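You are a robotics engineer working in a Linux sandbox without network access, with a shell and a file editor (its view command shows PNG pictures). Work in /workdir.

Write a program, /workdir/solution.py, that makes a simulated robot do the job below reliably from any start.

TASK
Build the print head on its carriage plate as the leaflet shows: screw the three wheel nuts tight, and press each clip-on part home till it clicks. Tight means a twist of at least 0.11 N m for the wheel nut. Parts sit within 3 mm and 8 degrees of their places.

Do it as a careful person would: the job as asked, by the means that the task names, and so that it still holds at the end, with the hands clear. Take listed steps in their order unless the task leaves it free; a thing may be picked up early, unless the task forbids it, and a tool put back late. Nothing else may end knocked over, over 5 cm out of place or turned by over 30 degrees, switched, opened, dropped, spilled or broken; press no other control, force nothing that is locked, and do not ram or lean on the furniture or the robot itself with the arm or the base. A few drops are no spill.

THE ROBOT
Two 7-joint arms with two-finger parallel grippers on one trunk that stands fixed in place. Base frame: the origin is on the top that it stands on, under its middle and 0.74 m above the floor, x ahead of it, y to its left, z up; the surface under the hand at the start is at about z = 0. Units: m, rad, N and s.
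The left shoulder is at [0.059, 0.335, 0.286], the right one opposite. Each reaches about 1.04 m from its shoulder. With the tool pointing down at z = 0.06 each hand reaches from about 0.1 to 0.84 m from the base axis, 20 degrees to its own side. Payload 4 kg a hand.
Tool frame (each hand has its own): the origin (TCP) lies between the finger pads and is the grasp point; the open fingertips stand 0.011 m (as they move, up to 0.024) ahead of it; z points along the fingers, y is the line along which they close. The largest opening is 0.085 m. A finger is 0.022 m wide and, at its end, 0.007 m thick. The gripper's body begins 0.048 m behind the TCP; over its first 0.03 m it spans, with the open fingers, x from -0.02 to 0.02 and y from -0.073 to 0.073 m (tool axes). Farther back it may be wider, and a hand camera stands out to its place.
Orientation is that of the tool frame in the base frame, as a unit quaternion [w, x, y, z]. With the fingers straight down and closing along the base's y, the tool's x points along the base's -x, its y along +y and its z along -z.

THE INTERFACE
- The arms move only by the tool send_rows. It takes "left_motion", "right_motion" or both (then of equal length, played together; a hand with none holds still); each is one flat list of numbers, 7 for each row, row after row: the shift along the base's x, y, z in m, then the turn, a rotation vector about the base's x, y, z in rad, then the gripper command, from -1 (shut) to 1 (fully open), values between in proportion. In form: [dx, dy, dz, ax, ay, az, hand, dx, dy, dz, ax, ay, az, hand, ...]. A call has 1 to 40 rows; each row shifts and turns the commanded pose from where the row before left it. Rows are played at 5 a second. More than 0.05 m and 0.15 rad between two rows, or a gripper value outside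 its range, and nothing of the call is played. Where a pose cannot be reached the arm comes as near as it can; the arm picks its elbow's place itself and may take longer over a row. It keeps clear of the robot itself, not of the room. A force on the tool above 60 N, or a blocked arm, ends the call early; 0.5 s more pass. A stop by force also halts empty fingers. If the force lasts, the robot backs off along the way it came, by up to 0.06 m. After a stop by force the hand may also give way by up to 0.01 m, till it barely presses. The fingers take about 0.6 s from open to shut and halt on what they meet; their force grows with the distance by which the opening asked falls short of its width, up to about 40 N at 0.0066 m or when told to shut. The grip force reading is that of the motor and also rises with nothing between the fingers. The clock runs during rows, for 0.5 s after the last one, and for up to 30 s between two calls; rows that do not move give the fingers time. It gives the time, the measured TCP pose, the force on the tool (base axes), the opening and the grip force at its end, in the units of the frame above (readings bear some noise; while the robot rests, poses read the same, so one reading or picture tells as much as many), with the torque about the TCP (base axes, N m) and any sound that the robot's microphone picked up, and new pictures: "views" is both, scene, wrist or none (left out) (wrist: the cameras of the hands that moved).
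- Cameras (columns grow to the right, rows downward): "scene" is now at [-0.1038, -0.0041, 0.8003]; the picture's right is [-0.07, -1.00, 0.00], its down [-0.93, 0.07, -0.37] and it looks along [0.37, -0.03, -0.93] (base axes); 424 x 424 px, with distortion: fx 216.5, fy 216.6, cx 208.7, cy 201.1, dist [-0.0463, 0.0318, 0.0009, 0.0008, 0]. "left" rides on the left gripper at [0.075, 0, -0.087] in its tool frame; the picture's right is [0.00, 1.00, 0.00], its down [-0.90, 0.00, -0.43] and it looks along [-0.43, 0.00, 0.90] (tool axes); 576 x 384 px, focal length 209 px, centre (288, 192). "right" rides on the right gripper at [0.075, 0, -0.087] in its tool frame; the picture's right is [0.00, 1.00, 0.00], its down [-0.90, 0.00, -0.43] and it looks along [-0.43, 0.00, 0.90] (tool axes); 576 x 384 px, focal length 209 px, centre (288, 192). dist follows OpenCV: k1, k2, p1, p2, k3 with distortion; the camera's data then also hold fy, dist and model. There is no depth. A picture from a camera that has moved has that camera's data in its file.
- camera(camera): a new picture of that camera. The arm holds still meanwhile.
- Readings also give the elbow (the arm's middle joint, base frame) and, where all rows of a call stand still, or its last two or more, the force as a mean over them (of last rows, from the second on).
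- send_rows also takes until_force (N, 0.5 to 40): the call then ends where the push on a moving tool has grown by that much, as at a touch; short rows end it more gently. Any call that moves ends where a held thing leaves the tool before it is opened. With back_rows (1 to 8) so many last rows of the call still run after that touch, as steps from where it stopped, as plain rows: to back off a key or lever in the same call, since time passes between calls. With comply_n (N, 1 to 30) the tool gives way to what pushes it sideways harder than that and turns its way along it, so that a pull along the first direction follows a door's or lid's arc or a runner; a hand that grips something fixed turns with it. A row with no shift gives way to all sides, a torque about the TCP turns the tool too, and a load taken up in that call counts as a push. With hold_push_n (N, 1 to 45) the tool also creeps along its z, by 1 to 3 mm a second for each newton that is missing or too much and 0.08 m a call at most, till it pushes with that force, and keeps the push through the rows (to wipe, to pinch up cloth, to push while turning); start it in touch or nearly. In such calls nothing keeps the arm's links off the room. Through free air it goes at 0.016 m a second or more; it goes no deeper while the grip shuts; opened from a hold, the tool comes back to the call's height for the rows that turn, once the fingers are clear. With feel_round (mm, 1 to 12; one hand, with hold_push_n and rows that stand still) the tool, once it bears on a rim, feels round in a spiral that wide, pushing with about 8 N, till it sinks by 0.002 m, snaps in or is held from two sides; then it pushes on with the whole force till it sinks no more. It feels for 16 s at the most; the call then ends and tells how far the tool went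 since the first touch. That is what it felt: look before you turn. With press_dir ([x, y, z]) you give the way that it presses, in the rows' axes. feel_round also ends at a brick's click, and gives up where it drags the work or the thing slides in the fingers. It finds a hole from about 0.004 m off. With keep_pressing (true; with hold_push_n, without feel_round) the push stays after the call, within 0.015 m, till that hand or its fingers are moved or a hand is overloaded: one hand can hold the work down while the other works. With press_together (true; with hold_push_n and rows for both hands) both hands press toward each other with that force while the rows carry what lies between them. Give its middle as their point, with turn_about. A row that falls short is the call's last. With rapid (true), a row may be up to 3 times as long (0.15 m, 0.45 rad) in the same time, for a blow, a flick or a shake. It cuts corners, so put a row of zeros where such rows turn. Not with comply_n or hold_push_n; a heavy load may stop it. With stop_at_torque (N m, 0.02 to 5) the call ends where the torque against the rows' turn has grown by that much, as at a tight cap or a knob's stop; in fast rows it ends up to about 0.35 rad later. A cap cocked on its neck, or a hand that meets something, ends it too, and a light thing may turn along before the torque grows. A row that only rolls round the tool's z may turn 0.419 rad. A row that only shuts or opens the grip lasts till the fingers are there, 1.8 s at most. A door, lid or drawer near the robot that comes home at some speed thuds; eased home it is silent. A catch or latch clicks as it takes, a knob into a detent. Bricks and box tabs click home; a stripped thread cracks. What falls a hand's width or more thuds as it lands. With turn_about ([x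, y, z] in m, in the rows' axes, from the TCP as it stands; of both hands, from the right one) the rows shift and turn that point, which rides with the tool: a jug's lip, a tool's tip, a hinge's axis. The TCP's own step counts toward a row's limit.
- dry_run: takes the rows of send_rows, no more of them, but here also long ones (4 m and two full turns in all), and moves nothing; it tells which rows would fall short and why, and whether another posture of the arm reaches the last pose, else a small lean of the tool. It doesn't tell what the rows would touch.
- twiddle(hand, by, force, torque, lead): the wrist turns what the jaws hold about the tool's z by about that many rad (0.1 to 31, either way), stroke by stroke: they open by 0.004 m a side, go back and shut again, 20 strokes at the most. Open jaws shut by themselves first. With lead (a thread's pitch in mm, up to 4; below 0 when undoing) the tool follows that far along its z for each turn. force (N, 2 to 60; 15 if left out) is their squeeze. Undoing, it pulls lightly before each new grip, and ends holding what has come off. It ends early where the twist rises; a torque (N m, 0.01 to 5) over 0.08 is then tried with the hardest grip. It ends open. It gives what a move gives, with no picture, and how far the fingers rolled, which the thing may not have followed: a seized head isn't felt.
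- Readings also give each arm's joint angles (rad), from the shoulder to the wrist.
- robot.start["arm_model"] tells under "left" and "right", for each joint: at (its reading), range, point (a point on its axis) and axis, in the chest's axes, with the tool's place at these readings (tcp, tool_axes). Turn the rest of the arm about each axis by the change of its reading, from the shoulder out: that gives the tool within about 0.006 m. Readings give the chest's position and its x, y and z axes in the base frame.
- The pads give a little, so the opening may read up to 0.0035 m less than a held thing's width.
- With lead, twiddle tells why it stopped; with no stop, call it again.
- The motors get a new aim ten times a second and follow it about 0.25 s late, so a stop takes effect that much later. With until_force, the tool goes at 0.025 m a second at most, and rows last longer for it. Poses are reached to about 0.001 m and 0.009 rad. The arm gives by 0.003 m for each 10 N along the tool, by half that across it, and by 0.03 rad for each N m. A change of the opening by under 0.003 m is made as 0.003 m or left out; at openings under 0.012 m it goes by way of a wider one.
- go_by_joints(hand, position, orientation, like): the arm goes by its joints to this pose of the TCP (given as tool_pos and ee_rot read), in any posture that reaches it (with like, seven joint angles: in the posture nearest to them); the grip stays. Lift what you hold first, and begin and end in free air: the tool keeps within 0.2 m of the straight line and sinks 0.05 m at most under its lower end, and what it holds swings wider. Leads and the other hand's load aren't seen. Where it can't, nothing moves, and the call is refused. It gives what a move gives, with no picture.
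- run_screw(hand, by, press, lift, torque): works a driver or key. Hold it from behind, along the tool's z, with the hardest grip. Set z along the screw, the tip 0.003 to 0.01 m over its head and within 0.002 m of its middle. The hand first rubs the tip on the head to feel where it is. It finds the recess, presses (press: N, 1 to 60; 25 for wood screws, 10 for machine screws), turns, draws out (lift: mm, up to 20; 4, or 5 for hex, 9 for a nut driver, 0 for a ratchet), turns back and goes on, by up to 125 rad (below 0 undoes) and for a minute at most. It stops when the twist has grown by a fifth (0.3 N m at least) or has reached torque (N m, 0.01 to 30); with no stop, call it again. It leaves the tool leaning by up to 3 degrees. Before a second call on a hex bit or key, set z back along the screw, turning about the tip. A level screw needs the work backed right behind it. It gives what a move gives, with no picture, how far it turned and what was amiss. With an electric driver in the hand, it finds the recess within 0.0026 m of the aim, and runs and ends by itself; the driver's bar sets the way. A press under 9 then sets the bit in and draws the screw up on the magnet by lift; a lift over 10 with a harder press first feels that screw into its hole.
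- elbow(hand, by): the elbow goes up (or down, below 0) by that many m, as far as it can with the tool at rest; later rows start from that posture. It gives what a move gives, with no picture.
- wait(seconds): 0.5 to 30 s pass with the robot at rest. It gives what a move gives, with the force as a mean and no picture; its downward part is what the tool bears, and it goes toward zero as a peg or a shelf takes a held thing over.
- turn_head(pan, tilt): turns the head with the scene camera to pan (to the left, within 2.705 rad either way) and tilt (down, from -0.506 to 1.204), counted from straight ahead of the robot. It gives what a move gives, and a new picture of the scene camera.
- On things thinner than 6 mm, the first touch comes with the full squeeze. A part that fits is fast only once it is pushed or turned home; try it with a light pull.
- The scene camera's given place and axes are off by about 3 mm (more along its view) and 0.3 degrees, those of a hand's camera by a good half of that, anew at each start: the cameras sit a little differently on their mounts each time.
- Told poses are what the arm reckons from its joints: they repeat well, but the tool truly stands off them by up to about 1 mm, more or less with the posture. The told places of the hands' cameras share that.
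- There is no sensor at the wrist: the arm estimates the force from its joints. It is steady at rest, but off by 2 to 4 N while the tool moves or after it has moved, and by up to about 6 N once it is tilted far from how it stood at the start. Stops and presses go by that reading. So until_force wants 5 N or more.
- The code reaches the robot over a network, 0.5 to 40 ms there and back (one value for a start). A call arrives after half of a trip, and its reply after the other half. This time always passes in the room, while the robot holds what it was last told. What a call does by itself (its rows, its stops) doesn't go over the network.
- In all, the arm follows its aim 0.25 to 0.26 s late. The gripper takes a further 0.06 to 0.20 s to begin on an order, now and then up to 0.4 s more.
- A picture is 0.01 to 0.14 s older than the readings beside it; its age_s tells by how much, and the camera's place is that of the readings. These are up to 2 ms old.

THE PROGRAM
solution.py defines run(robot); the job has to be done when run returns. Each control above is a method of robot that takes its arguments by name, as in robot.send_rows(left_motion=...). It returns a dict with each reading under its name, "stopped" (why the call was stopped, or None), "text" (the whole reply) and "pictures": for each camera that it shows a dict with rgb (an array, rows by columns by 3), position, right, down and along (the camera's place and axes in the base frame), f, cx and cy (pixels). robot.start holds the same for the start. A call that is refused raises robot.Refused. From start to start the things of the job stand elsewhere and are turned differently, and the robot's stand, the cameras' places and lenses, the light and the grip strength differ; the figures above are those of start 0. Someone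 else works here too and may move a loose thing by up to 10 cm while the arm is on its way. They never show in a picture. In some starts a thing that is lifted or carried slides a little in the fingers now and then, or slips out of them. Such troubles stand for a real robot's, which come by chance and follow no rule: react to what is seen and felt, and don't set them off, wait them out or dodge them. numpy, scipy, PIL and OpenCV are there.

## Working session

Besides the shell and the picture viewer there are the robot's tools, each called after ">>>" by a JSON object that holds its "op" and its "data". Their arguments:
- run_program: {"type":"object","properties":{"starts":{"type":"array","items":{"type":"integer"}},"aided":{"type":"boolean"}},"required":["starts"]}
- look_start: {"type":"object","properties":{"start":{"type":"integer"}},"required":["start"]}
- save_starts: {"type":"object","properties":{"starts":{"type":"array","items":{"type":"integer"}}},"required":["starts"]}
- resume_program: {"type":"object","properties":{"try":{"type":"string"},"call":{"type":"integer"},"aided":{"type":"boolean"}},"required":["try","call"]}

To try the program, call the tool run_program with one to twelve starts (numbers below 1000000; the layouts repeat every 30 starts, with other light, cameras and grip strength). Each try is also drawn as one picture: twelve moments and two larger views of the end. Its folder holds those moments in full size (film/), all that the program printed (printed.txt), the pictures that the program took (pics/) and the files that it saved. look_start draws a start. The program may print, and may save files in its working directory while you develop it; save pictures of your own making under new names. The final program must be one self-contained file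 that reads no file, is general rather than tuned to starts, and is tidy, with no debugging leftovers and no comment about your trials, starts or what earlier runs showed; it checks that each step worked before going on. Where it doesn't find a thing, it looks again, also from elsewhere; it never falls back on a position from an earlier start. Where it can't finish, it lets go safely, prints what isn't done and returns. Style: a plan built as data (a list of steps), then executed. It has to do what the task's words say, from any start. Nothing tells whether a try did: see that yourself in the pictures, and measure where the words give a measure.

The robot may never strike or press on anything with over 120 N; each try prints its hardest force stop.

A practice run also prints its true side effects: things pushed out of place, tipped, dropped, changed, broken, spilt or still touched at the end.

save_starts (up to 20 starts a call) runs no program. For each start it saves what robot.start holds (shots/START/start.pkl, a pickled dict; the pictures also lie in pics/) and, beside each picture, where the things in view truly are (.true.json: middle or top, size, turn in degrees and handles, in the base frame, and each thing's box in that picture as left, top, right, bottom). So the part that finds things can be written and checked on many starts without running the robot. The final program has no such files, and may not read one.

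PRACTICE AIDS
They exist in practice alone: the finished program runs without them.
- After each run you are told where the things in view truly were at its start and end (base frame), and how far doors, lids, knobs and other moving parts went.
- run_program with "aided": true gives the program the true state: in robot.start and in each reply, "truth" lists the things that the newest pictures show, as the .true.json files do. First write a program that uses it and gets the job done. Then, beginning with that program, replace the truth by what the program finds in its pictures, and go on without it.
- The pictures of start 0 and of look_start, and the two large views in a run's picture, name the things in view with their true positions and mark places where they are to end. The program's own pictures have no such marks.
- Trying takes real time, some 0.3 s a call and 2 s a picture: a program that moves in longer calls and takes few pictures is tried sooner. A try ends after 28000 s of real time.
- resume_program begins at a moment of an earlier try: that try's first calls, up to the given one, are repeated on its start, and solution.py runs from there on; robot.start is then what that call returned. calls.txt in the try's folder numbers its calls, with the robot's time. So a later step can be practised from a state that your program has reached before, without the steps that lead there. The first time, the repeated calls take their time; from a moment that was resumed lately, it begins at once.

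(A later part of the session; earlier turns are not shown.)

```bash
cd /workdir && md5sum solution.py && ls runs | tail -8 && grep -n "truth\|open(\|pickle" solution.py; sed -n 520,1000p solution.py
```

```text
5a10677747fa7cac1cde7b8f4c336d08  solution.py
028_start122
028_start126
028_start132
028_start141
029_start130
029_start135
029_start143
029_start148
    doubts = np.concatenate([spread((20, 20, 0.01), (0.05, 0.05, 10))] + [spread(3, 0.4)] * len(arms))
    frame = guess
    for reach in (7, 5, 4, 3, 2, 2, 1.5, 1.5):
        found = [view.edges(PLATE, frame, reach, others) for view in views]
        for _ in range(2):
            off = [twist_between(guess, frame)] + [twist_between(np.eye(4), arm.trim) for arm in arms]
            misses, slopes = [np.concatenate(off) / doubts], [np.diag(1 / doubts)]
            for view, edges in zip(views, found):
                miss, by_plate, by_camera = edge_equations(view, frame, edges, reach)
                misses.append(miss)
                slopes.append(np.hstack([by_plate] + [by_camera * (arm is view.arm) for arm in arms]))
            misses, slopes = np.concatenate(misses), np.vstack(slopes)
            step = -np.linalg.solve(slopes.T @ slopes, slopes.T @ misses).reshape(-1, 6)
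            frame = twisted(frame, step[0])
            for arm, twist in zip(arms, step[1:]):
                arm.trim = twisted(arm.trim, twist)
    return frame


# ---------------------------------------------------------------- finding things by their paints and outlines

ANY_HUE = (-99, 399)
# Ranges of hue (degrees), saturation and brightness (1 is the table's).
PAINTS = {"red": (-16, 17, 0.34, 2, 0.2, 9), "orange": (17, 35, 0.53, 2, 0.45, 9), "yellow": (37, 60, 0.52, 2, 0.5, 9),
          "green": (65, 135, 0.3, 2, 0.15, 9), "teal": (125, 193, 0.22, 2, 0.2, 9),
          "blue": (194, 235, 0.22, 2, 0.25, 9), "purple": (255, 340, 0.25, 2, 0.05, 9),
          "wood": (20, 62, 0.15, 0.6, 0.7, 9), "white": (*ANY_HUE, -1, 0.27, 0.7, 9),
          "metal": (*ANY_HUE, -1, 0.33, 0.4, 9), "grey": (*ANY_HUE, -1, 0.2, 0.72, 1.5),
          "shade": (*ANY_HUE, -1, 0.55, -1, 0.75), "black": (*ANY_HUE, -1, 2, -1, 0.68),
          "soot": (*ANY_HUE, -1, 2, -1, 0.42)}
SIDE_PAINTS = {"grey": "shade"}                                     # how upright faces look, where that differs
BORDER_PAINTS = {"black": "soot", "grey": None, "white": None}      # what must not go on past a part's outline
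PATCH_COLOURS = np.float32([(0, 0, 0), (1, 1, 0), (1, 0, 1), (0, 1, 1), (1, 0, 0), (0, 1, 0), (0, 0, 1), (1, 1, 1)] * 2)


def table_colour(views):
    pixels = np.concatenate([view.image[:220:4, ::4].reshape(-1, 3) for view in views])
    top = pixels.max(1)
    return np.median(pixels[(top - pixels.min(1) < 0.22 * top) & (top > 50) & (top < 235)], axis=0)


def edge_field(image):
    """Strength and direction of an image's edges, as vectors at the double angle."""
    across, down = (cv2.Sobel(image, cv2.CV_32F, *order, scale=1 / 8) for order in ((1, 0), (0, 1)))
    total = np.ones((1, 3), np.float32)
    return cv2.merge([cv2.transform(across * across - down * down, total), cv2.transform(2 * across * down, total)])


def fill(image, pixels, value):
    cv2.fillConvexPoly(image, cv2.convexHull(np.round(16 * pixels).astype(np.int32)), value, shift=4)


class Layers:
    """What the search reads from a picture: where it is clear of the hand, its edges and its paints."""

    def __init__(self, view):
        self.paints = {}
        self.hsv = cv2.cvtColor(view.image / view.arm.table_colour, cv2.COLOR_RGB2HSV)
        self.clear = np.pad(np.ones(view.size[::-1] - 4, np.float32), 2)
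        for solid, frame in view.blinds:
            for piece in solid.pieces:
                corners = apply(frame, piece.corners)
                if apply(inverse(view.camera), corners)[:, 2].min() > 0.005:
                    fill(self.clear, view.project(corners), 0)
        self.clear = cv2.erode(self.clear, np.ones((3, 3)))
        edges = edge_field(np.log(view.image + 40))
        self.edges = cv2.split(edges * (self.clear / (norm(edges) + 0.055 ** 2))[..., None])

    def paint(self, name):
        if name not in self.paints:
            ranges, share = np.reshape(PAINTS[name], (3, 2)).tolist(), self.clear
            hue, *others = cv2.split(self.hsv)
            hue = hue - 360 * (hue > 340 + ranges[0][1]).astype(np.float32) if name == "red" else hue
            for values, (low, high), softness in zip([hue, *others], ranges, (6, 0.12, 0.2)):
                share = share * np.clip(np.minimum(values - low, high - values) / softness + 0.5, 0, 1)
            self.paints[name] = share
        return self.paints[name]


def patches(view, shape, frame):
    """The shape as the view would show it, from far to near: pixels around each patch, its paint, if it is lit."""
    eye, up, found = apply(inverse(frame), view.camera[:3, 3]), frame[2, :3], []
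    for hull, paint in sorted(zip(shape.hulls, shape.paints), key=lambda pair: -norm(pair[0].points.mean(0) - eye)):
        pixels = view.project(apply(frame, hull.points))
        lit = (hull.equations[:, :3] @ up > 0.8) & (hull.equations @ np.r_[eye, 1] > 0)
        found.append((pixels, SIDE_PAINTS.get(paint, paint), False))
        if lit.any() and np.ptp(hull.equations[lit, :3], axis=0).max() < 0.1:
            found.append((pixels[hull.simplices[lit].ravel()], paint, True))
    return found + [(view.project(apply(frame, mark.line)), mark.paint, True) for mark in shape.marks
                    if mark.paint and mark.normal @ (eye - mark.line[0]) > 0]


def likeness(view, kind, frame, reach=1):
    """How well the picture shows the part there, give or take so many pixels: a score up to 1, the part's
    clear area in pixels, and the best shift."""
    layers, drawn = view.layers, patches(view, kind.shape, frame)
    pixels = np.vstack([patch[0] for patch in drawn])
    corner, size = np.floor(pixels.min(0)) - 4, np.ceil(np.ptp(pixels, axis=0)).astype(int) + 10
    if size.max() > 250 or (corner + size < 0).any() or (corner > view.size).any():
        return 0.0, 0.0, np.zeros(2)

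    def window(layer, margin):
        return cv2.getRectSubPix(layer, tuple((size + 2 * margin).tolist()), tuple(corner + (size - 1) / 2))

    def mean_over(layer, weights):
        return cv2.matchTemplate(window(layer, reach), weights, cv2.TM_CCORR) / (np.abs(weights).sum() + 1e-6)

    looks, stencil = list(dict.fromkeys(patch[1:] for patch in drawn)), np.zeros(size[::-1], np.uint8)
    for patch in drawn:
        fill(stencil, patch[0] - corner, looks.index(patch[1:]) + 1)
    clear = window(layers.clear, 0)
    area = float(clear[stencil > 0].sum())
    if area < 0.45 * np.count_nonzero(stencil):
        return 0.0, 0.0, np.zeros(2)

    logs, weights = 0, 0
    for paint in {paint for paint, _ in looks} - {"any", "hollow"}:
        mask = clear * np.array([False] + [paint == other for other, _ in looks])[stencil]
        logs = logs + np.sqrt(mask.sum()) * np.log(0.1 + 0.9 * mean_over(layers.paint(paint), mask).clip(0))
        weights += np.sqrt(mask.sum())
    score = np.exp(logs / (weights + 1e-6))
    if border := BORDER_PAINTS.get(kind.paint, kind.paint):
        near, far = (cv2.dilate(stencil, np.ones((width, width))) > 0 for width in (3, 9))
        score *= 1 - 0.8 * mean_over(layers.paint(border), clear * (far & ~near))
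    lines = edge_field(cv2.GaussianBlur(PATCH_COLOURS[stencil], (0, 0), 0.6)) * clear[..., None]
    score *= np.clip(sum(mean_over(layers.edges[k], lines[..., k].copy()) * np.abs(lines[..., k]).sum() for k in (0, 1))
                     / (norm(lines).sum() + 1e-6), 0, 1)
    _, best, _, where = cv2.minMaxLoc(score)
    return best, area, np.array(where) - reach


def hollow_evidence(view, mark, frame, by_rim):
    """From 1, if a hollow shows where the mark has it, to -1, if that face is plain; 0 if it is out of sight.

    A hollow is dark or, if light falls into it, at least has a sharp rim at both ends."""
    middle = mark.line[:-1].mean(0)
    rim, way = (mark.line[1:] + mark.line[:-1]) / 2 - middle, apply(inverse(frame), view.camera[:3, 3]) - middle
    outer, facing = rim + 1.4 * MM * unit(rim), unit(way) @ mark.normal
    if facing < 0.28 or norm(way) > 0.35 or not view.shows(apply(frame, middle + outer)).all():
        return 0.0

    def light(lines):
        return np.log(view.sample(view.project(apply(frame, middle + np.array(lines)))).max(2) + 5)

    sign = (np.percentile(light([outer]), 35) - np.percentile(light([0.4 * rim]), 60)) / 0.15 - 1
    if by_rim:
        end = rim[np.abs(unit(rim) @ way).argmin()]
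        line = end + MM * np.arange(-2, 1.1, 0.5)[:, None] * unit(end)
        aside = 1.2 * MM * np.cross(mark.normal, unit(end))
        profiles = sum(light([line + k * aside, k * aside - line]) for k in (-1, 0, 1)) / 3
        steps = np.abs(profiles[:, 2:] - profiles[:, :-2]).max(1) + 1e-3
        sign = max(sign, np.log(steps / 0.055).mean() / 0.6)
    return min(1, 2 * facing) * np.clip(sign, -1, 1)


def grille_evidence(view, frame):
    """Above 0, up to 1, if the guard's bars show at the height where the frame has them. They are bright only
    while it lies flat."""
    rings = GRILLE[int(apply(inverse(frame), view.camera[:3, 3])[2] < 0)]
    gaps, bars = np.log(view.sample(view.project(apply(frame, rings))) + 20).reshape(2, 2, -1).mean((0, 2))
    return abs(frame[2, 2]) * np.clip((bars - gaps) / 0.25, -1, 1)


def score_of(views, kind, frame):
    """How well the pictures together show the part there."""
    scores, areas, _ = zip(*(likeness(view, kind, frame) for view in views))
    return np.average(scores, weights=np.add(areas, 1e-6))


def level_grid(step):
    """Points on the table top, as far as the arms reach."""
    x, y = np.meshgrid(np.arange(0, 0.62, step), np.arange(-0.6, 0.6, step), indexing="ij")
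    return np.dstack([x, y, np.full_like(x, PLATE_TOP)])


def find_board(views):
    """The rough frame of the wooden board with the pale plate on it, or None."""
    step = 4 * MM
    grid = level_grid(step)
    wood, seen = 0, 0
    for view in views:
        pixels, weight = view.project(grid), norm(grid - view.camera[:3, 3]) ** -3
        wood = wood + weight * view.sample(pixels, view.layers.paint("wood"))
        seen = seen + weight * view.sample(pixels, view.layers.clear)
    wood = np.pad((2 * wood - seen) / (seen + 1), 60).astype(np.float32)
    offsets = step * np.dstack([*np.mgrid[-102:103, -102:103], np.zeros((205, 205))])
    found = []
    for yaw in np.radians(np.arange(0, 360, 3)):
        gaps = BOARD.gaps(offsets.reshape(-1, 3) @ turn(yaw * UP) - 4 * MM * UP)
        pattern = np.select([gaps[:, -1] < MM, gaps[:, 0] < MM, gaps[:, 0] < 20 * MM], [-3, 1, -2]).astype(np.float32)
        _, best, _, (column, row) = cv2.minMaxLoc(cv2.matchTemplate(wood, pattern.reshape(205, 205), cv2.TM_CCORR))
        found.append((best / np.abs(pattern).sum(), yaw, grid[0, 0] + step * np.array([row + 42, column + 42, 0])))
    score, yaw, place = max(found, key=lambda entry: entry[0])
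    return pose(place) @ spin(z=yaw) if score > 0.5 else None


def ground(board, points):
    """The height of the board, or else of the table, under each point."""
    local, height = apply(inverse(board), points), np.zeros(len(points))
    for piece in BOARD.pieces:
        low, high = piece.corners.min(0) + 0.8 * MM, piece.corners.max(0) - 0.8 * MM * (1 - UP)
        over = ((local[:, :2] > low[:2]) & (local[:, :2] < high[:2])).all(1)
        height[over] = np.maximum(height[over], PLATE_TOP + high[2])
    return height


def on_plate(board, points):
    """Whether any of the points is over the plate or its jig."""
    return BOARD.gaps(apply(inverse(board), points) * (1, 1, 0) - 2 * MM * UP)[:, -1].min() < MM


def behind_leaflet(board, points):
    """How far each point lies behind the leaflet's face."""
    local = apply(inverse(board), points)
    return (local[..., 1] - LEAFLET_FOOT - LEAFLET_LEAN * points[..., 2]) / np.hypot(1, LEAFLET_LEAN)


def rests(kind):
    """Turns that lay a part on each of its different sides, the upright one first."""
    sides = [(0, 0), (0, 1)] + [(2, 0)] * (not kind.two_sided) + [(1, 0)] * (kind.turns in (1, 2))
    return [spin(x * np.pi / 2, y * np.pi / 2) for x, y in sides + [(-1, 0), (0, -1)] * (kind.turns == 1)]


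def laid_level(shape, frame, board):
    """The frame in its nearest way of lying, on the ground that most of the shape lies over."""
    upward = frame[:3, :3] @ shape.ups[(shape.ups @ frame[2, :3]).argmax()]
    righting = turn(unit(np.cross(upward, UP)) * np.arccos(min(1, upward[2])))
    frame = turned_about(frame, apply(frame, shape.middle), righting)
    height = np.percentile(ground(board, apply(frame, shape.cloud[::5])), 40, method="lower")
    return shift(z=height - apply(frame, shape.corners)[:, 2].min()) @ frame


def settled(shape, frame, board):
    """The frame after the shape has sunk and tipped as far as the ground lets it."""
    points, middle = apply(frame, np.vstack([shape.corners, shape.cloud])), apply(frame, shape.middle)
    rise, x, y = linprog([1, 0, 0], -np.c_[np.ones(len(points)), (points - middle)[:, :2]],
                         points[:, 2] - ground(board, points), bounds=[(None, None), (-0.35, 0.35), (-0.35, 0.35)]).x
    return shift(z=rise) @ turned_about(frame, middle, turn([y, -x, 0]))


@dataclass(eq=False)
class Part:
    kind: Kind
    frame: np.ndarray
    score: float
    fallen: bool = False        # whether it may lie in any way and on anything
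    trust: float = 0.0          # what handling it has told for this frame over its twins; below 0, against it

    def __post_init__(self):
        if self.kind.two_sided and self.frame[2, 2] < -0.7:
            self.frame = self.frame @ turned_about(np.eye(4), self.kind.shape.middle, turn([np.pi, 0, 0]))

    @property
    def place(self):
        return apply(self.frame, self.kind.shape.middle)

    def overlaps(self, other):
        gap = other.kind.shape.gaps(apply(inverse(other.frame), self.place[None])).min()
        return gap < 4 * MM or norm(self.place - other.place) < 9 * MM


def nearest(views, kind, frame, solids=()):
    """The views that show most of the part, the nearest first."""
    shape, place = kind.shape, apply(frame, kind.shape.middle)
    return sorted((view for view in views if view.shows(apply(frame, shape.cloud[::9]), solids).mean() > 0.6),
                  key=lambda view: norm(view.camera[:3, 3] - place))[:6]


def evidence(views, kind, frame):
    """How much the part's details speak for the frame."""
    hollows = sum(hollow_evidence(view, mark, frame, bool(kind.twins))
                  for view in views for mark in kind.shape.marks if mark.paint == "hollow")
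    return hollows + sum(grille_evidence(view, frame) for view in views if kind is GUARD)


def best_twin(views, kind, frame, trust=lambda frame: 0):
    return max([frame, *(frame @ twin for twin in kind.twins)],
               key=lambda frame: evidence(views, kind, frame) + kind.bias * (frame[2, 2] > 0.7) + trust(frame))


def judged(views, kind, frame, score, fallen=False):
    """The part in that frame or in a twin of it, whichever its details bear out, with the score adjusted for them
    and for lying the right way up."""
    frame = best_twin(views, kind, frame)
    share = 1 + 0.25 * np.clip(evidence(views, kind, frame), -1, 1) - 0.1 * (frame[2, 2] < 0.98)
    return Part(kind, frame, score * share, fallen)


def measured(views, kind, frame, board):
    """The part, fitted to the nearest pictures of it: lying level or, if that fits better, tipped."""
    shape, every = kind.shape, nearest(views, kind, frame)
    views = every[:3]
    if not views:
        return Part(kind, frame, 0.0)
    level = laid_level(shape, frame, board)
    level = fit(views, shape, level, spread((4, 4, 0.1), (0.1, 0.1, 8)), (3, 2, 1.5), level=True)
    options, tipped = [(level, 0.0)], settled(shape, level, board)
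    if norm(twist_between(level, tipped) * [1, 1, 1, 0.03, 0.03, 0.03]) > 1.5 * MM:
        options += [(fit(views, shape, start, spread((4, 4, 2), 8), (5, 4, 3, 2, 1.5), level=True), 0.025)
                    for start in (frame, tipped)]
    scored = [(score_of(views, kind, option) - oddness, option) for option, oddness in options]
    score, frame = max(scored, key=lambda entry: entry[0])
    return judged(every, kind, frame, score)


def promise(view, kind, board, grid, paint):
    """How much each point of a level grid looks like the part, by its paint and by edges in several
    directions, and how well the view shows that point."""
    pixels, layers, ahead = view.project(grid), view.layers, behind_leaflet(board, grid) < 0
    width = np.sort(np.ptp(kind.painted, axis=0))[1] / 3 / norm(grid[0, 1] - grid[0, 0])
    clear, paint, edges, across, aslant = (cv2.GaussianBlur(view.sample(pixels, layer) * ahead, (0, 0), width)
                                           for layer in (layers.clear, paint, np.hypot(*layers.edges), *layers.edges))
    return (np.sqrt(paint) * (edges - np.hypot(across, aslant)),
            clear * np.minimum(1, 0.28 / norm(grid - view.camera[:3, 3])) ** 2)


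def seeds(views, kind, board):
    """Spots where the part may lie on the ground, as (view, pixel, point); first those that most pictures agree on."""
    found, total, weights = [], 0, 1e-3
    grid = level_grid(2.5 * MM) + (kind.painted[:, 2].mean() - 4 * MM) * UP
    for view in views:
        strength, weight = promise(view, kind, board, grid, view.layers.paint(kind.paint))
        highest = cv2.dilate(strength, np.ones((7, 7)))
        peaks = np.argwhere((strength >= highest) & (strength > 0.05) & (weight > 0.1))
        found += [(strength[at] * weight[at], at, view, view.project(grid[at])) for at in map(tuple, peaks)]
        total, weights = total + weight * highest, weights + weight
    found.sort(key=lambda seed: -np.sqrt(seed[0]) * total[seed[1]] / weights[seed[1]])
    return [(view, pixel, grid[at]) for _, at, view, pixel in found]


def slope_under(board, point, radius):
    """The turn that lays something this wide along the ground, as where it lies across the board's edge."""
    offsets = np.vstack([circle(share * radius, 0) for share in (0.3, 0.6, 0.9)])
    heights = ground(board, point + offsets)
    _, x, y = np.linalg.lstsq(np.c_[np.ones(len(offsets)), offsets[:, :2]], heights, rcond=None)[0]
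    return np.clip([y, -x, 0], -0.3, 0.3)


def part_at(views, view, pixel, kind, board, enough=1.0):
    """The pose in which the part best explains the spot of paint at that pixel.

    Its other sides are not tried once one of them scores enough."""
    shape, painted, guesses = kind.shape, kind.spot, []
    point = view.on_level(pixel, PLATE_TOP)
    reach = int(np.ceil((4 * MM + 0.4 * shape.radius) * view.focal / norm(point - view.camera[:3, 3])))
    slope = slope_under(board, point, shape.radius)
    for rest in rests(kind):
        rest = laid_level(shape, pose(point) @ rest @ pose(-painted), board)
        turns = kind.turns if abs(rest[2, 2]) > 0.7 else 1
        for tilt in [0 * slope] + [slope] * int(norm(slope) > 0.1 and shape.radius > 20 * MM):
            spot, tries = view.on_level(pixel, apply(rest, painted)[2] + 0.015 * norm(tilt)), []
            for yaw in np.radians(range(0, 360 // turns if turns else 1, 12 if turns > 1 else 15)):
                frame = pose(spot, turn(tilt) @ turn(yaw * UP) @ rest[:3, :3]) @ pose(-painted)
                score, _, pixels = likeness(view, kind, frame, reach)
                tries.append((score, pose(view.on_level(pixel + pixels, spot[2]) - spot) @ frame))
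            guesses += sorted(tries, key=lambda entry: -entry[0])[:3]
        best = max(score for score, _ in guesses)
        if best < 0.12 or best > enough:
            break
    parts = [measured(views, kind, frame, board) for score, frame in guesses if score > max(0.2, 0.8 * best)]
    return max(parts, key=lambda part: part.score, default=None)


SURE = 0.3      # the least score of a part that is really there


def search(views, kind, board, known, wanted, least):
    """Up to so many parts of that kind, with at least that score, which lie beside the plate and are not known yet."""
    tried, parts = [], []
    for view, pixel, point in seeds(views, kind, board):
        sure = [part for part in parts if part.score > SURE + 0.08]
        if len(sure) >= wanted or len(tried) >= 36:
            break
        line = np.array([view.on_level(pixel, height) for height in np.arange(0.003, 0.06, 0.005)])
        if (sum(norm(point - other) < 15 * MM for other in tried) > 1
                or BOARD.gaps(apply(inverse(board), line))[:, -1].min() < 3 * MM
                or any(part.kind.shape.gaps(apply(inverse(part.frame), line)).min() < MM for part in known + sure)):
            continue
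        tried.append(point)
        part = part_at(views, view, pixel, kind, board, SURE + 0.12)
        if part and part.score > least and not any(part.overlaps(other) for other in known):
            ranked = sorted(parts + [part], key=lambda part: -part.score)
            parts = [part for k, part in enumerate(ranked) if not any(part.overlaps(other) for other in ranked[:k])]
    return parts[:wanted]


# ---------------------------------------------------------------- finding a part that has fallen onto other things

def unexplained(view, paint, solids):
    """Where the view has that paint, apart from the known solids that have it."""
    free = np.ones(view.size[::-1], np.uint8)
    for solid, frame in solids:
        for piece in solid.pieces:
            corners = apply(frame, piece.corners)
            if piece.paint == paint and apply(inverse(view.camera), corners)[:, 2].min() > 0.02:
                fill(free, view.project(corners), 0)
    return view.layers.paint(paint) * cv2.erode(free, np.ones((3, 3)))


def spots(views, kind, board, solids):
    """Points at any height where the pictures agree on something like the part, the likeliest first."""
    paints, found = [unexplained(view, kind.paint, solids) for view in views], []
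    for height in np.arange(-8, 52, 6) * MM:
        grid = level_grid(3 * MM) + height * UP
        promises = [promise(view, kind, board, grid, paint) for view, paint in zip(views, paints)]
        strengths, weights = np.moveaxis(promises, 1, 0)
        agreed = (weights * np.sqrt(strengths.clip(0))).sum(0) / (weights.sum(0) + 0.5)
        peaks = (agreed >= cv2.dilate(agreed, np.ones((5, 5)))) & (agreed > 0.15)
        found += zip(agreed[peaks], grid[peaks])
    points = []
    for _, point in sorted(found, key=lambda entry: -entry[0]):
        if all(norm((point - other) * (1, 1, 0.4)) > 15 * MM for other in points):
            points.append(point)
    return points


@lru_cache(maxsize=None)
def tumbles(kind):
    """Turns, 18 degrees apart, that lean the part in every way."""
    turns = []
    for tilt in np.radians(range(0, 91 if kind.two_sided else 181, 18)):
        count = max(1, round(20 * np.sin(tilt) / (kind.turns or 20)))
        yaws = 20 if np.sin(tilt) > 0.1 else 20 // (kind.turns or 20)
        turns += [spin(z=np.pi * yaw / 10) @ spin(y=tilt) @ spin(z=2 * np.pi * roll / count / (kind.turns or 1))
                  for yaw in range(yaws) for roll in range(count)]
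    return turns


def meeting(views, pixels, weights, guess):
    """The point near the guess where the rays through the views' pixels meet."""
    ways = [unit(view.ray(pixel)) for view, pixel in zip(views, pixels)]
    across = [weight * (np.eye(3) - np.outer(way, way)) for way, weight in zip(ways, weights)]
    pull = sum(matrix @ (view.camera[:3, 3] - guess) for matrix, view in zip(across, views))
    return guess + np.linalg.solve(sum(across) + 0.002 * np.eye(3), pull)


def propped(views, kind, frame, board, solids):
    """The part, fitted freely to the pictures. It scores less if nothing bears it or, away from its seat, if it cuts
    into something."""
    shape, views = kind.shape, nearest(views, kind, frame, solids)[:4]
    if len(views) < 2:
        return Part(kind, frame, 0.0)
    frame = fit(views, shape, frame, spread(5, 12), (6, 5, 4, 3, 2, 1.5, 1.5), solids)
    points = apply(frame, shape.cloud[::3])
    gaps = np.min([solid.gaps(apply(inverse(there), points)).min(1) for solid, there in solids], axis=0)
    buried = np.clip(-np.minimum(gaps, points[:, 2] - ground(board, points)) / MM - 1.5, 0, 1).mean()
    buried *= not any(norm((frame - seat)[:3, 3]) < 3 * MM for seat in seats(kind, board))
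    borne = 1.0 if on_plate(board, points) else 0.92 if gaps.min() < 3 * MM else 0.7
    return judged(views, kind, frame, score_of(views, kind, frame) * (borne - 2 * buried), True)


def propped_at(views, kind, point, board, solids):
    """The pose, leaning any way, in which the part best explains the paint around that point."""
    def paint_at(view):
        pixels = view.project(point + 0.3 * kind.shape.radius * np.array([SIDES]))
        return view.sample(pixels, view.layers.paint(kind.paint)).mean()

    near = [view for view in views if view.shows(point[None])[0]]
    near.sort(key=lambda view: norm(view.camera[:3, 3] - point))
    near = sorted(near[:5], key=lambda view: -paint_at(view))[:4]
    tries = [(pose(point) @ tumble @ pose(-kind.spot), [], []) for tumble in tumbles(kind)]
    for view, keep in zip(near, (300, 100, 50, 30)):
        reach = int(np.ceil((4 * MM + 0.3 * kind.shape.radius) * view.focal / norm(point - view.camera[:3, 3])))
        for frame, scores, pixels in tries:
            score, _, offset = likeness(view, kind, frame, reach)
            scores.append(score)
            pixels.append(view.project(point) + offset)
        tries = sorted(tries, key=lambda entry: -sum(entry[1]))[:keep]
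    parts = [propped(views, kind, pose(meeting(near, pixels, scores, point) - point) @ frame, board, solids)
             for frame, scores, pixels in tries[:16] if len(near) > 1 and np.mean(scores) > 0.1]
    return max(parts, key=lambda part: part.score, default=None)


def search_propped(views, kind, board, solids):
    """The best part of that kind which the pictures show besides the known solids, or None."""
    parts = []
    for point in spots(views, kind, board, solids)[:6]:
        part = propped_at(views, kind, point, board, solids)
        if part and part.score > SURE:
            parts.append(part)
            if part.score > SURE + 0.12:
```

```bash
cd /workdir
cp solution.py final_v9.py
```

```text
(no output)
```

>>> {"op": "run_program", "data": {"starts": [1044,1049,1022,1032]}}

```text
start 1044: the program ran to its end; ended at 1330 s after 480 calls; force stops 0; side effects: none; picture: runs/030_start1044/film.png
truly, at the start (base frame, m): carriage wheel middle [0.318, 0.135, 0.014], turned -90.0 degrees; wheel spacer middle [0.258, 0.219, 0.014], turned -42.0 degrees; carriage wheel middle [0.308, 0.222, 0.014], turned 48.0 degrees; carriage wheel middle [0.354, 0.334, 0.014], turned 101.0 degrees; hot end middle [0.117, -0.197, 0.011], turned 83.0 degrees; wheel nut middle [0.378, 0.135, 0.016], turned -90.0 degrees; wheel nut middle [0.465, 0.288, 0.016], turned 97.0 degrees; wheel nut middle [0.356, 0.185, 0.016], turned -141.0 degrees; hot end saddle middle [0.13, -0.125, 0.016], turned -73.0 degrees; hot end clamp middle [0.193, -0.284, 0.006], turned -100.0 degrees; fan shroud middle [0.305, -0.145, 0.028], turned 43.0 degrees; hot end fan middle [0.384, -0.124, 0.014], turned 148.0 degrees; fan guard middle [0.321,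 -0.259, 0.014], turned 6.0 degrees; bed probe middle [0.411, 0.317, 0.017], turned 65.0 degrees; part blower middle [0.404, -0.275, 0.016], turned -90.0 degrees; belt grip middle [0.452, 0.155, 0.017], turned -68.0 degrees
truly, at the end (base frame, m): carriage wheel middle [0.376, 0.041, 0.028], turned -101.0 degrees; carriage wheel middle [0.336, 0.005, 0.028], turned 30.0 degrees; carriage wheel middle [0.377, -0.029, 0.028], turned 25.0 degrees; hot end middle [0.28, 0.006, 0.031], turned -90.0 degrees; wheel nut middle [0.377, 0.04, 0.041], turned -113.0 degrees; wheel nut middle [0.337, 0.005, 0.041], turned 115.0 degrees; wheel nut middle [0.377, -0.03, 0.041], turned -153.0 degrees; hot end saddle middle [0.281, 0.005, 0.029], turned -90.0 degrees; hot end clamp middle [0.302, 0.005, 0.046], turned -90.0 degrees; fan shroud middle [0.276, 0.005, 0.032], turned 90.0 degrees; hot end fan middle [0.276, 0.005, 0.052], turned -180.0 degrees; fan guard middle [0.276, 0.005, 0.056], turned 90.0 degrees; bed probe middle [0.27, 0.055, 0.021], turned -90.0 degrees; part blower middle [0.27, -0.04, 0.02], turned -90.0 degrees; belt grip middle [0.335, 0.061, 0.021], turned -90.0 degrees; belt grip middle [0.335, -0.051, 0.021], turned -90.0 degrees
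The print head is built.

start 1049: the program ran to its end; ended at 1460 s after 564 calls; force stops 0; side effects: none; picture: runs/030_start1049/film.png
truly, at the start (base frame, m): wheel spacer middle [0.271, -0.092, 0.014], turned 7.0 degrees; carriage wheel middle [0.318, 0.135, 0.014], turned -90.0 degrees; wheel spacer middle [0.225, 0.191, 0.014], turned -59.0 degrees; carriage wheel middle [0.076, 0.138, 0.005], turned -112.0 degrees; carriage wheel middle [0.378, 0.323, 0.014], turned 78.0 degrees; hot end middle [0.192, -0.204, 0.017], turned -147.0 degrees; wheel nut middle [0.29, 0.379, 0.007], turned 130.0 degrees; wheel nut middle [0.305, 0.299, 0.016], turned -88.0 degrees; wheel nut middle [0.297, 0.259, 0.016], turned -48.0 degrees; hot end saddle middle [0.269, -0.13, 0.025], turned -90.0 degrees; hot end clamp middle [0.133, -0.275, 0.006], turned 1.0 degrees; fan shroud middle [0.383, -0.116, 0.028], turned 139.0 degrees; hot end fan middle [0.326, -0.181, 0.014], turned 178.0 degrees; fan guard middle [0.31, -0.321, 0.014], turned 130.0 degrees; bed probe middle [0.438, 0.263, 0.017], turned 110.0 degrees; part blower middle [0.454, -0.303, 0.016], turned -158.0 degrees
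truly, at the end (base frame, m): wheel spacer middle [0.377, -0.03, 0.018], turned -62.0 degrees; carriage wheel middle [0.336, 0.004, 0.028], turned -76.0 degrees; wheel spacer middle [0.336, 0.004, 0.018], turned 145.0 degrees; carriage wheel middle [0.377, -0.031, 0.028], turned 32.0 degrees; wheel nut middle [0.337, 0.005, 0.041], turned 72.0 degrees; wheel nut middle [0.377, -0.03, 0.041], turned -63.0 degrees; hot end saddle middle [0.281, 0.005, 0.029], turned -90.0 degrees; fan shroud middle [0.276, 0.005, 0.032], turned 90.0 degrees; fan guard middle [0.276, 0.005, 0.056], turned 180.0 degrees; bed probe middle [0.27, 0.055, 0.021], turned -90.0 degrees; part blower middle [0.27, -0.041, 0.02], turned -90.0 degrees; belt grip middle [0.335, 0.061, 0.021], turned 91.0 degrees; belt grip middle [0.335, -0.051, 0.021], turned -90.0 degrees; yellow filament refill middle [0.653, -0.525, 0.075], turned -95.0 degrees; purple filament refill middle [0.653, -0.525, 0.025], turned -87.0 degrees; spiral vase middle [0.683, 0.47, 0.035], turned 90.0 degrees
The print head is built.

start 1022: the program ran to its end; ended at 1358 s after 514 calls; force stops 0; side effects: none; picture: runs/030_start1022/film.png
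truly, at the start (base frame, m): wheel spacer middle [0.258, 0.135, 0.014], turned -90.0 degrees; carriage wheel middle [0.305, 0.188, 0.014], turned -162.0 degrees; carriage wheel middle [0.145, 0.207, 0.005], turned 88.0 degrees; carriage wheel middle [0.358, 0.139, 0.014], turned -81.0 degrees; hot end middle [0.195, -0.151, 0.011], turned -177.0 degrees; wheel nut middle [0.433, 0.32, 0.016], turned 143.0 degrees; wheel nut middle [0.363, 0.319, 0.016], turned -1.0 degrees; wheel nut middle [0.369, 0.185, 0.016], turned -112.0 degrees; hot end saddle middle [0.253, -0.129, 0.025], turned 180.0 degrees; hot end clamp middle [0.162, -0.305, 0.006], turned 4.0 degrees; fan shroud middle [0.368, -0.135, 0.028], turned -90.0 degrees; hot end fan middle [0.457, -0.304, 0.014], turned 105.0 degrees; fan guard middle [0.326, -0.315, 0.014], turned 5.0 degrees; bed probe middle [0.302, 0.317, 0.017], turned -73.0 degrees; part blower middle [0.383, -0.293, 0.016], turned -5.0 degrees; belt grip middle [0.436, -0.066, 0.017], turned 47.0 degrees
truly, at the end (base frame, m): carriage wheel middle [0.376, -0.031, 0.028], turned 180.0 degrees; carriage wheel middle [0.336, 0.004, 0.028], turned 104.0 degrees; carriage wheel middle [0.376, 0.039, 0.028], turned -95.0 degrees; hot end middle [0.279, 0.004, 0.031], turned -90.0 degrees; wheel nut middle [0.377, -0.03, 0.041], turned 104.0 degrees; wheel nut middle [0.337, 0.005, 0.041], turned -54.0 degrees; wheel nut middle [0.377, 0.04, 0.041], turned -124.0 degrees; hot end saddle middle [0.281, 0.005, 0.029], turned -90.0 degrees; hot end clamp middle [0.302, 0.005, 0.046], turned 90.0 degrees; fan shroud middle [0.276, 0.005, 0.032], turned -90.0 degrees; hot end fan middle [0.276, 0.005, 0.052], turned 90.0 degrees;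 fan guard middle [0.276, 0.005, 0.056], turned 90.0 degrees; bed probe middle [0.27, 0.055, 0.021], turned -90.0 degrees; part blower middle [0.27, -0.041, 0.02], turned -90.0 degrees; belt grip middle [0.335, 0.061, 0.021], turned 90.0 degrees; belt grip middle [0.335, -0.051, 0.021], turned 90.0 degrees
The print head is built.

start 1032: the program ran to its end; ended at 1428 s after 554 calls; force stops 0; side effects: none; picture: runs/030_start1032/film.png
truly, at the start (base frame, m): carriage wheel middle [0.268, 0.085, 0.014], turned -90.0 degrees; carriage wheel middle [0.221, 0.15, 0.014], turned -85.0 degrees; carriage wheel middle [0.332, 0.056, 0.014], turned -74.0 degrees; hot end middle [0.118, -0.161, 0.011], turned 65.0 degrees; wheel nut middle [0.274, 0.303, 0.016], turned -159.0 degrees; wheel nut middle [0.32, 0.282, 0.016], turned 17.0 degrees; wheel nut middle [0.334, 0.177, 0.016], turned 54.0 degrees; hot end saddle middle [0.219, -0.18, 0.025], turned -90.0 degrees; hot end clamp middle [0.179, -0.334, 0.015], turned 58.0 degrees; fan shroud middle [0.336, -0.271, 0.028], turned 6.0 degrees; hot end fan middle [0.336, -0.345, 0.014], turned -83.0 degrees; fan guard middle [0.278, -0.325, 0.014], turned -82.0 degrees; bed probe middle [0.374, 0.209, 0.017], turned -9.0 degrees; part blower middle [0.395, -0.328, 0.016], turned 164.0 degrees; belt grip middle [0.41, -0.16, 0.017], turned 158.0 degrees; belt grip middle [0.372, -0.129, 0.017], turned -19.0 degrees
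truly, at the end (base frame, m): carriage wheel middle [0.326, -0.01, 0.028], turned -104.0 degrees; wheel spacer middle [0.287, -0.045, 0.018], turned -88.0 degrees; carriage wheel middle [0.287, -0.045, 0.028], turned -111.0 degrees; wheel spacer middle [0.327, -0.08, 0.018], turned 176.0 degrees; carriage wheel middle [0.327, -0.08, 0.028], turned -145.0 degrees; hot end middle [0.229, -0.044, 0.031], turned -90.0 degrees; wheel nut middle [0.287, -0.045, 0.041], turned -139.0 degrees; wheel nut middle [0.327, -0.08, 0.041], turned -34.0 degrees; wheel nut middle [0.327, -0.01, 0.041], turned 89.0 degrees; hot end saddle middle [0.231, -0.045, 0.029], turned -90.0 degrees; hot end clamp middle [0.252, -0.045, 0.046], turned 90.0 degrees; fan shroud middle [0.226, -0.045, 0.032], turned 90.0 degrees; hot end fan middle [0.226, -0.045, 0.052], turned -90.0 degrees; fan guard middle [0.226, -0.045, 0.056], turned 0.0 degrees; bed probe middle [0.22, 0.005, 0.021], turned -90.0 degrees; part blower middle [0.22, -0.09, 0.02], turned -90.0 degrees
The print head is built.
```

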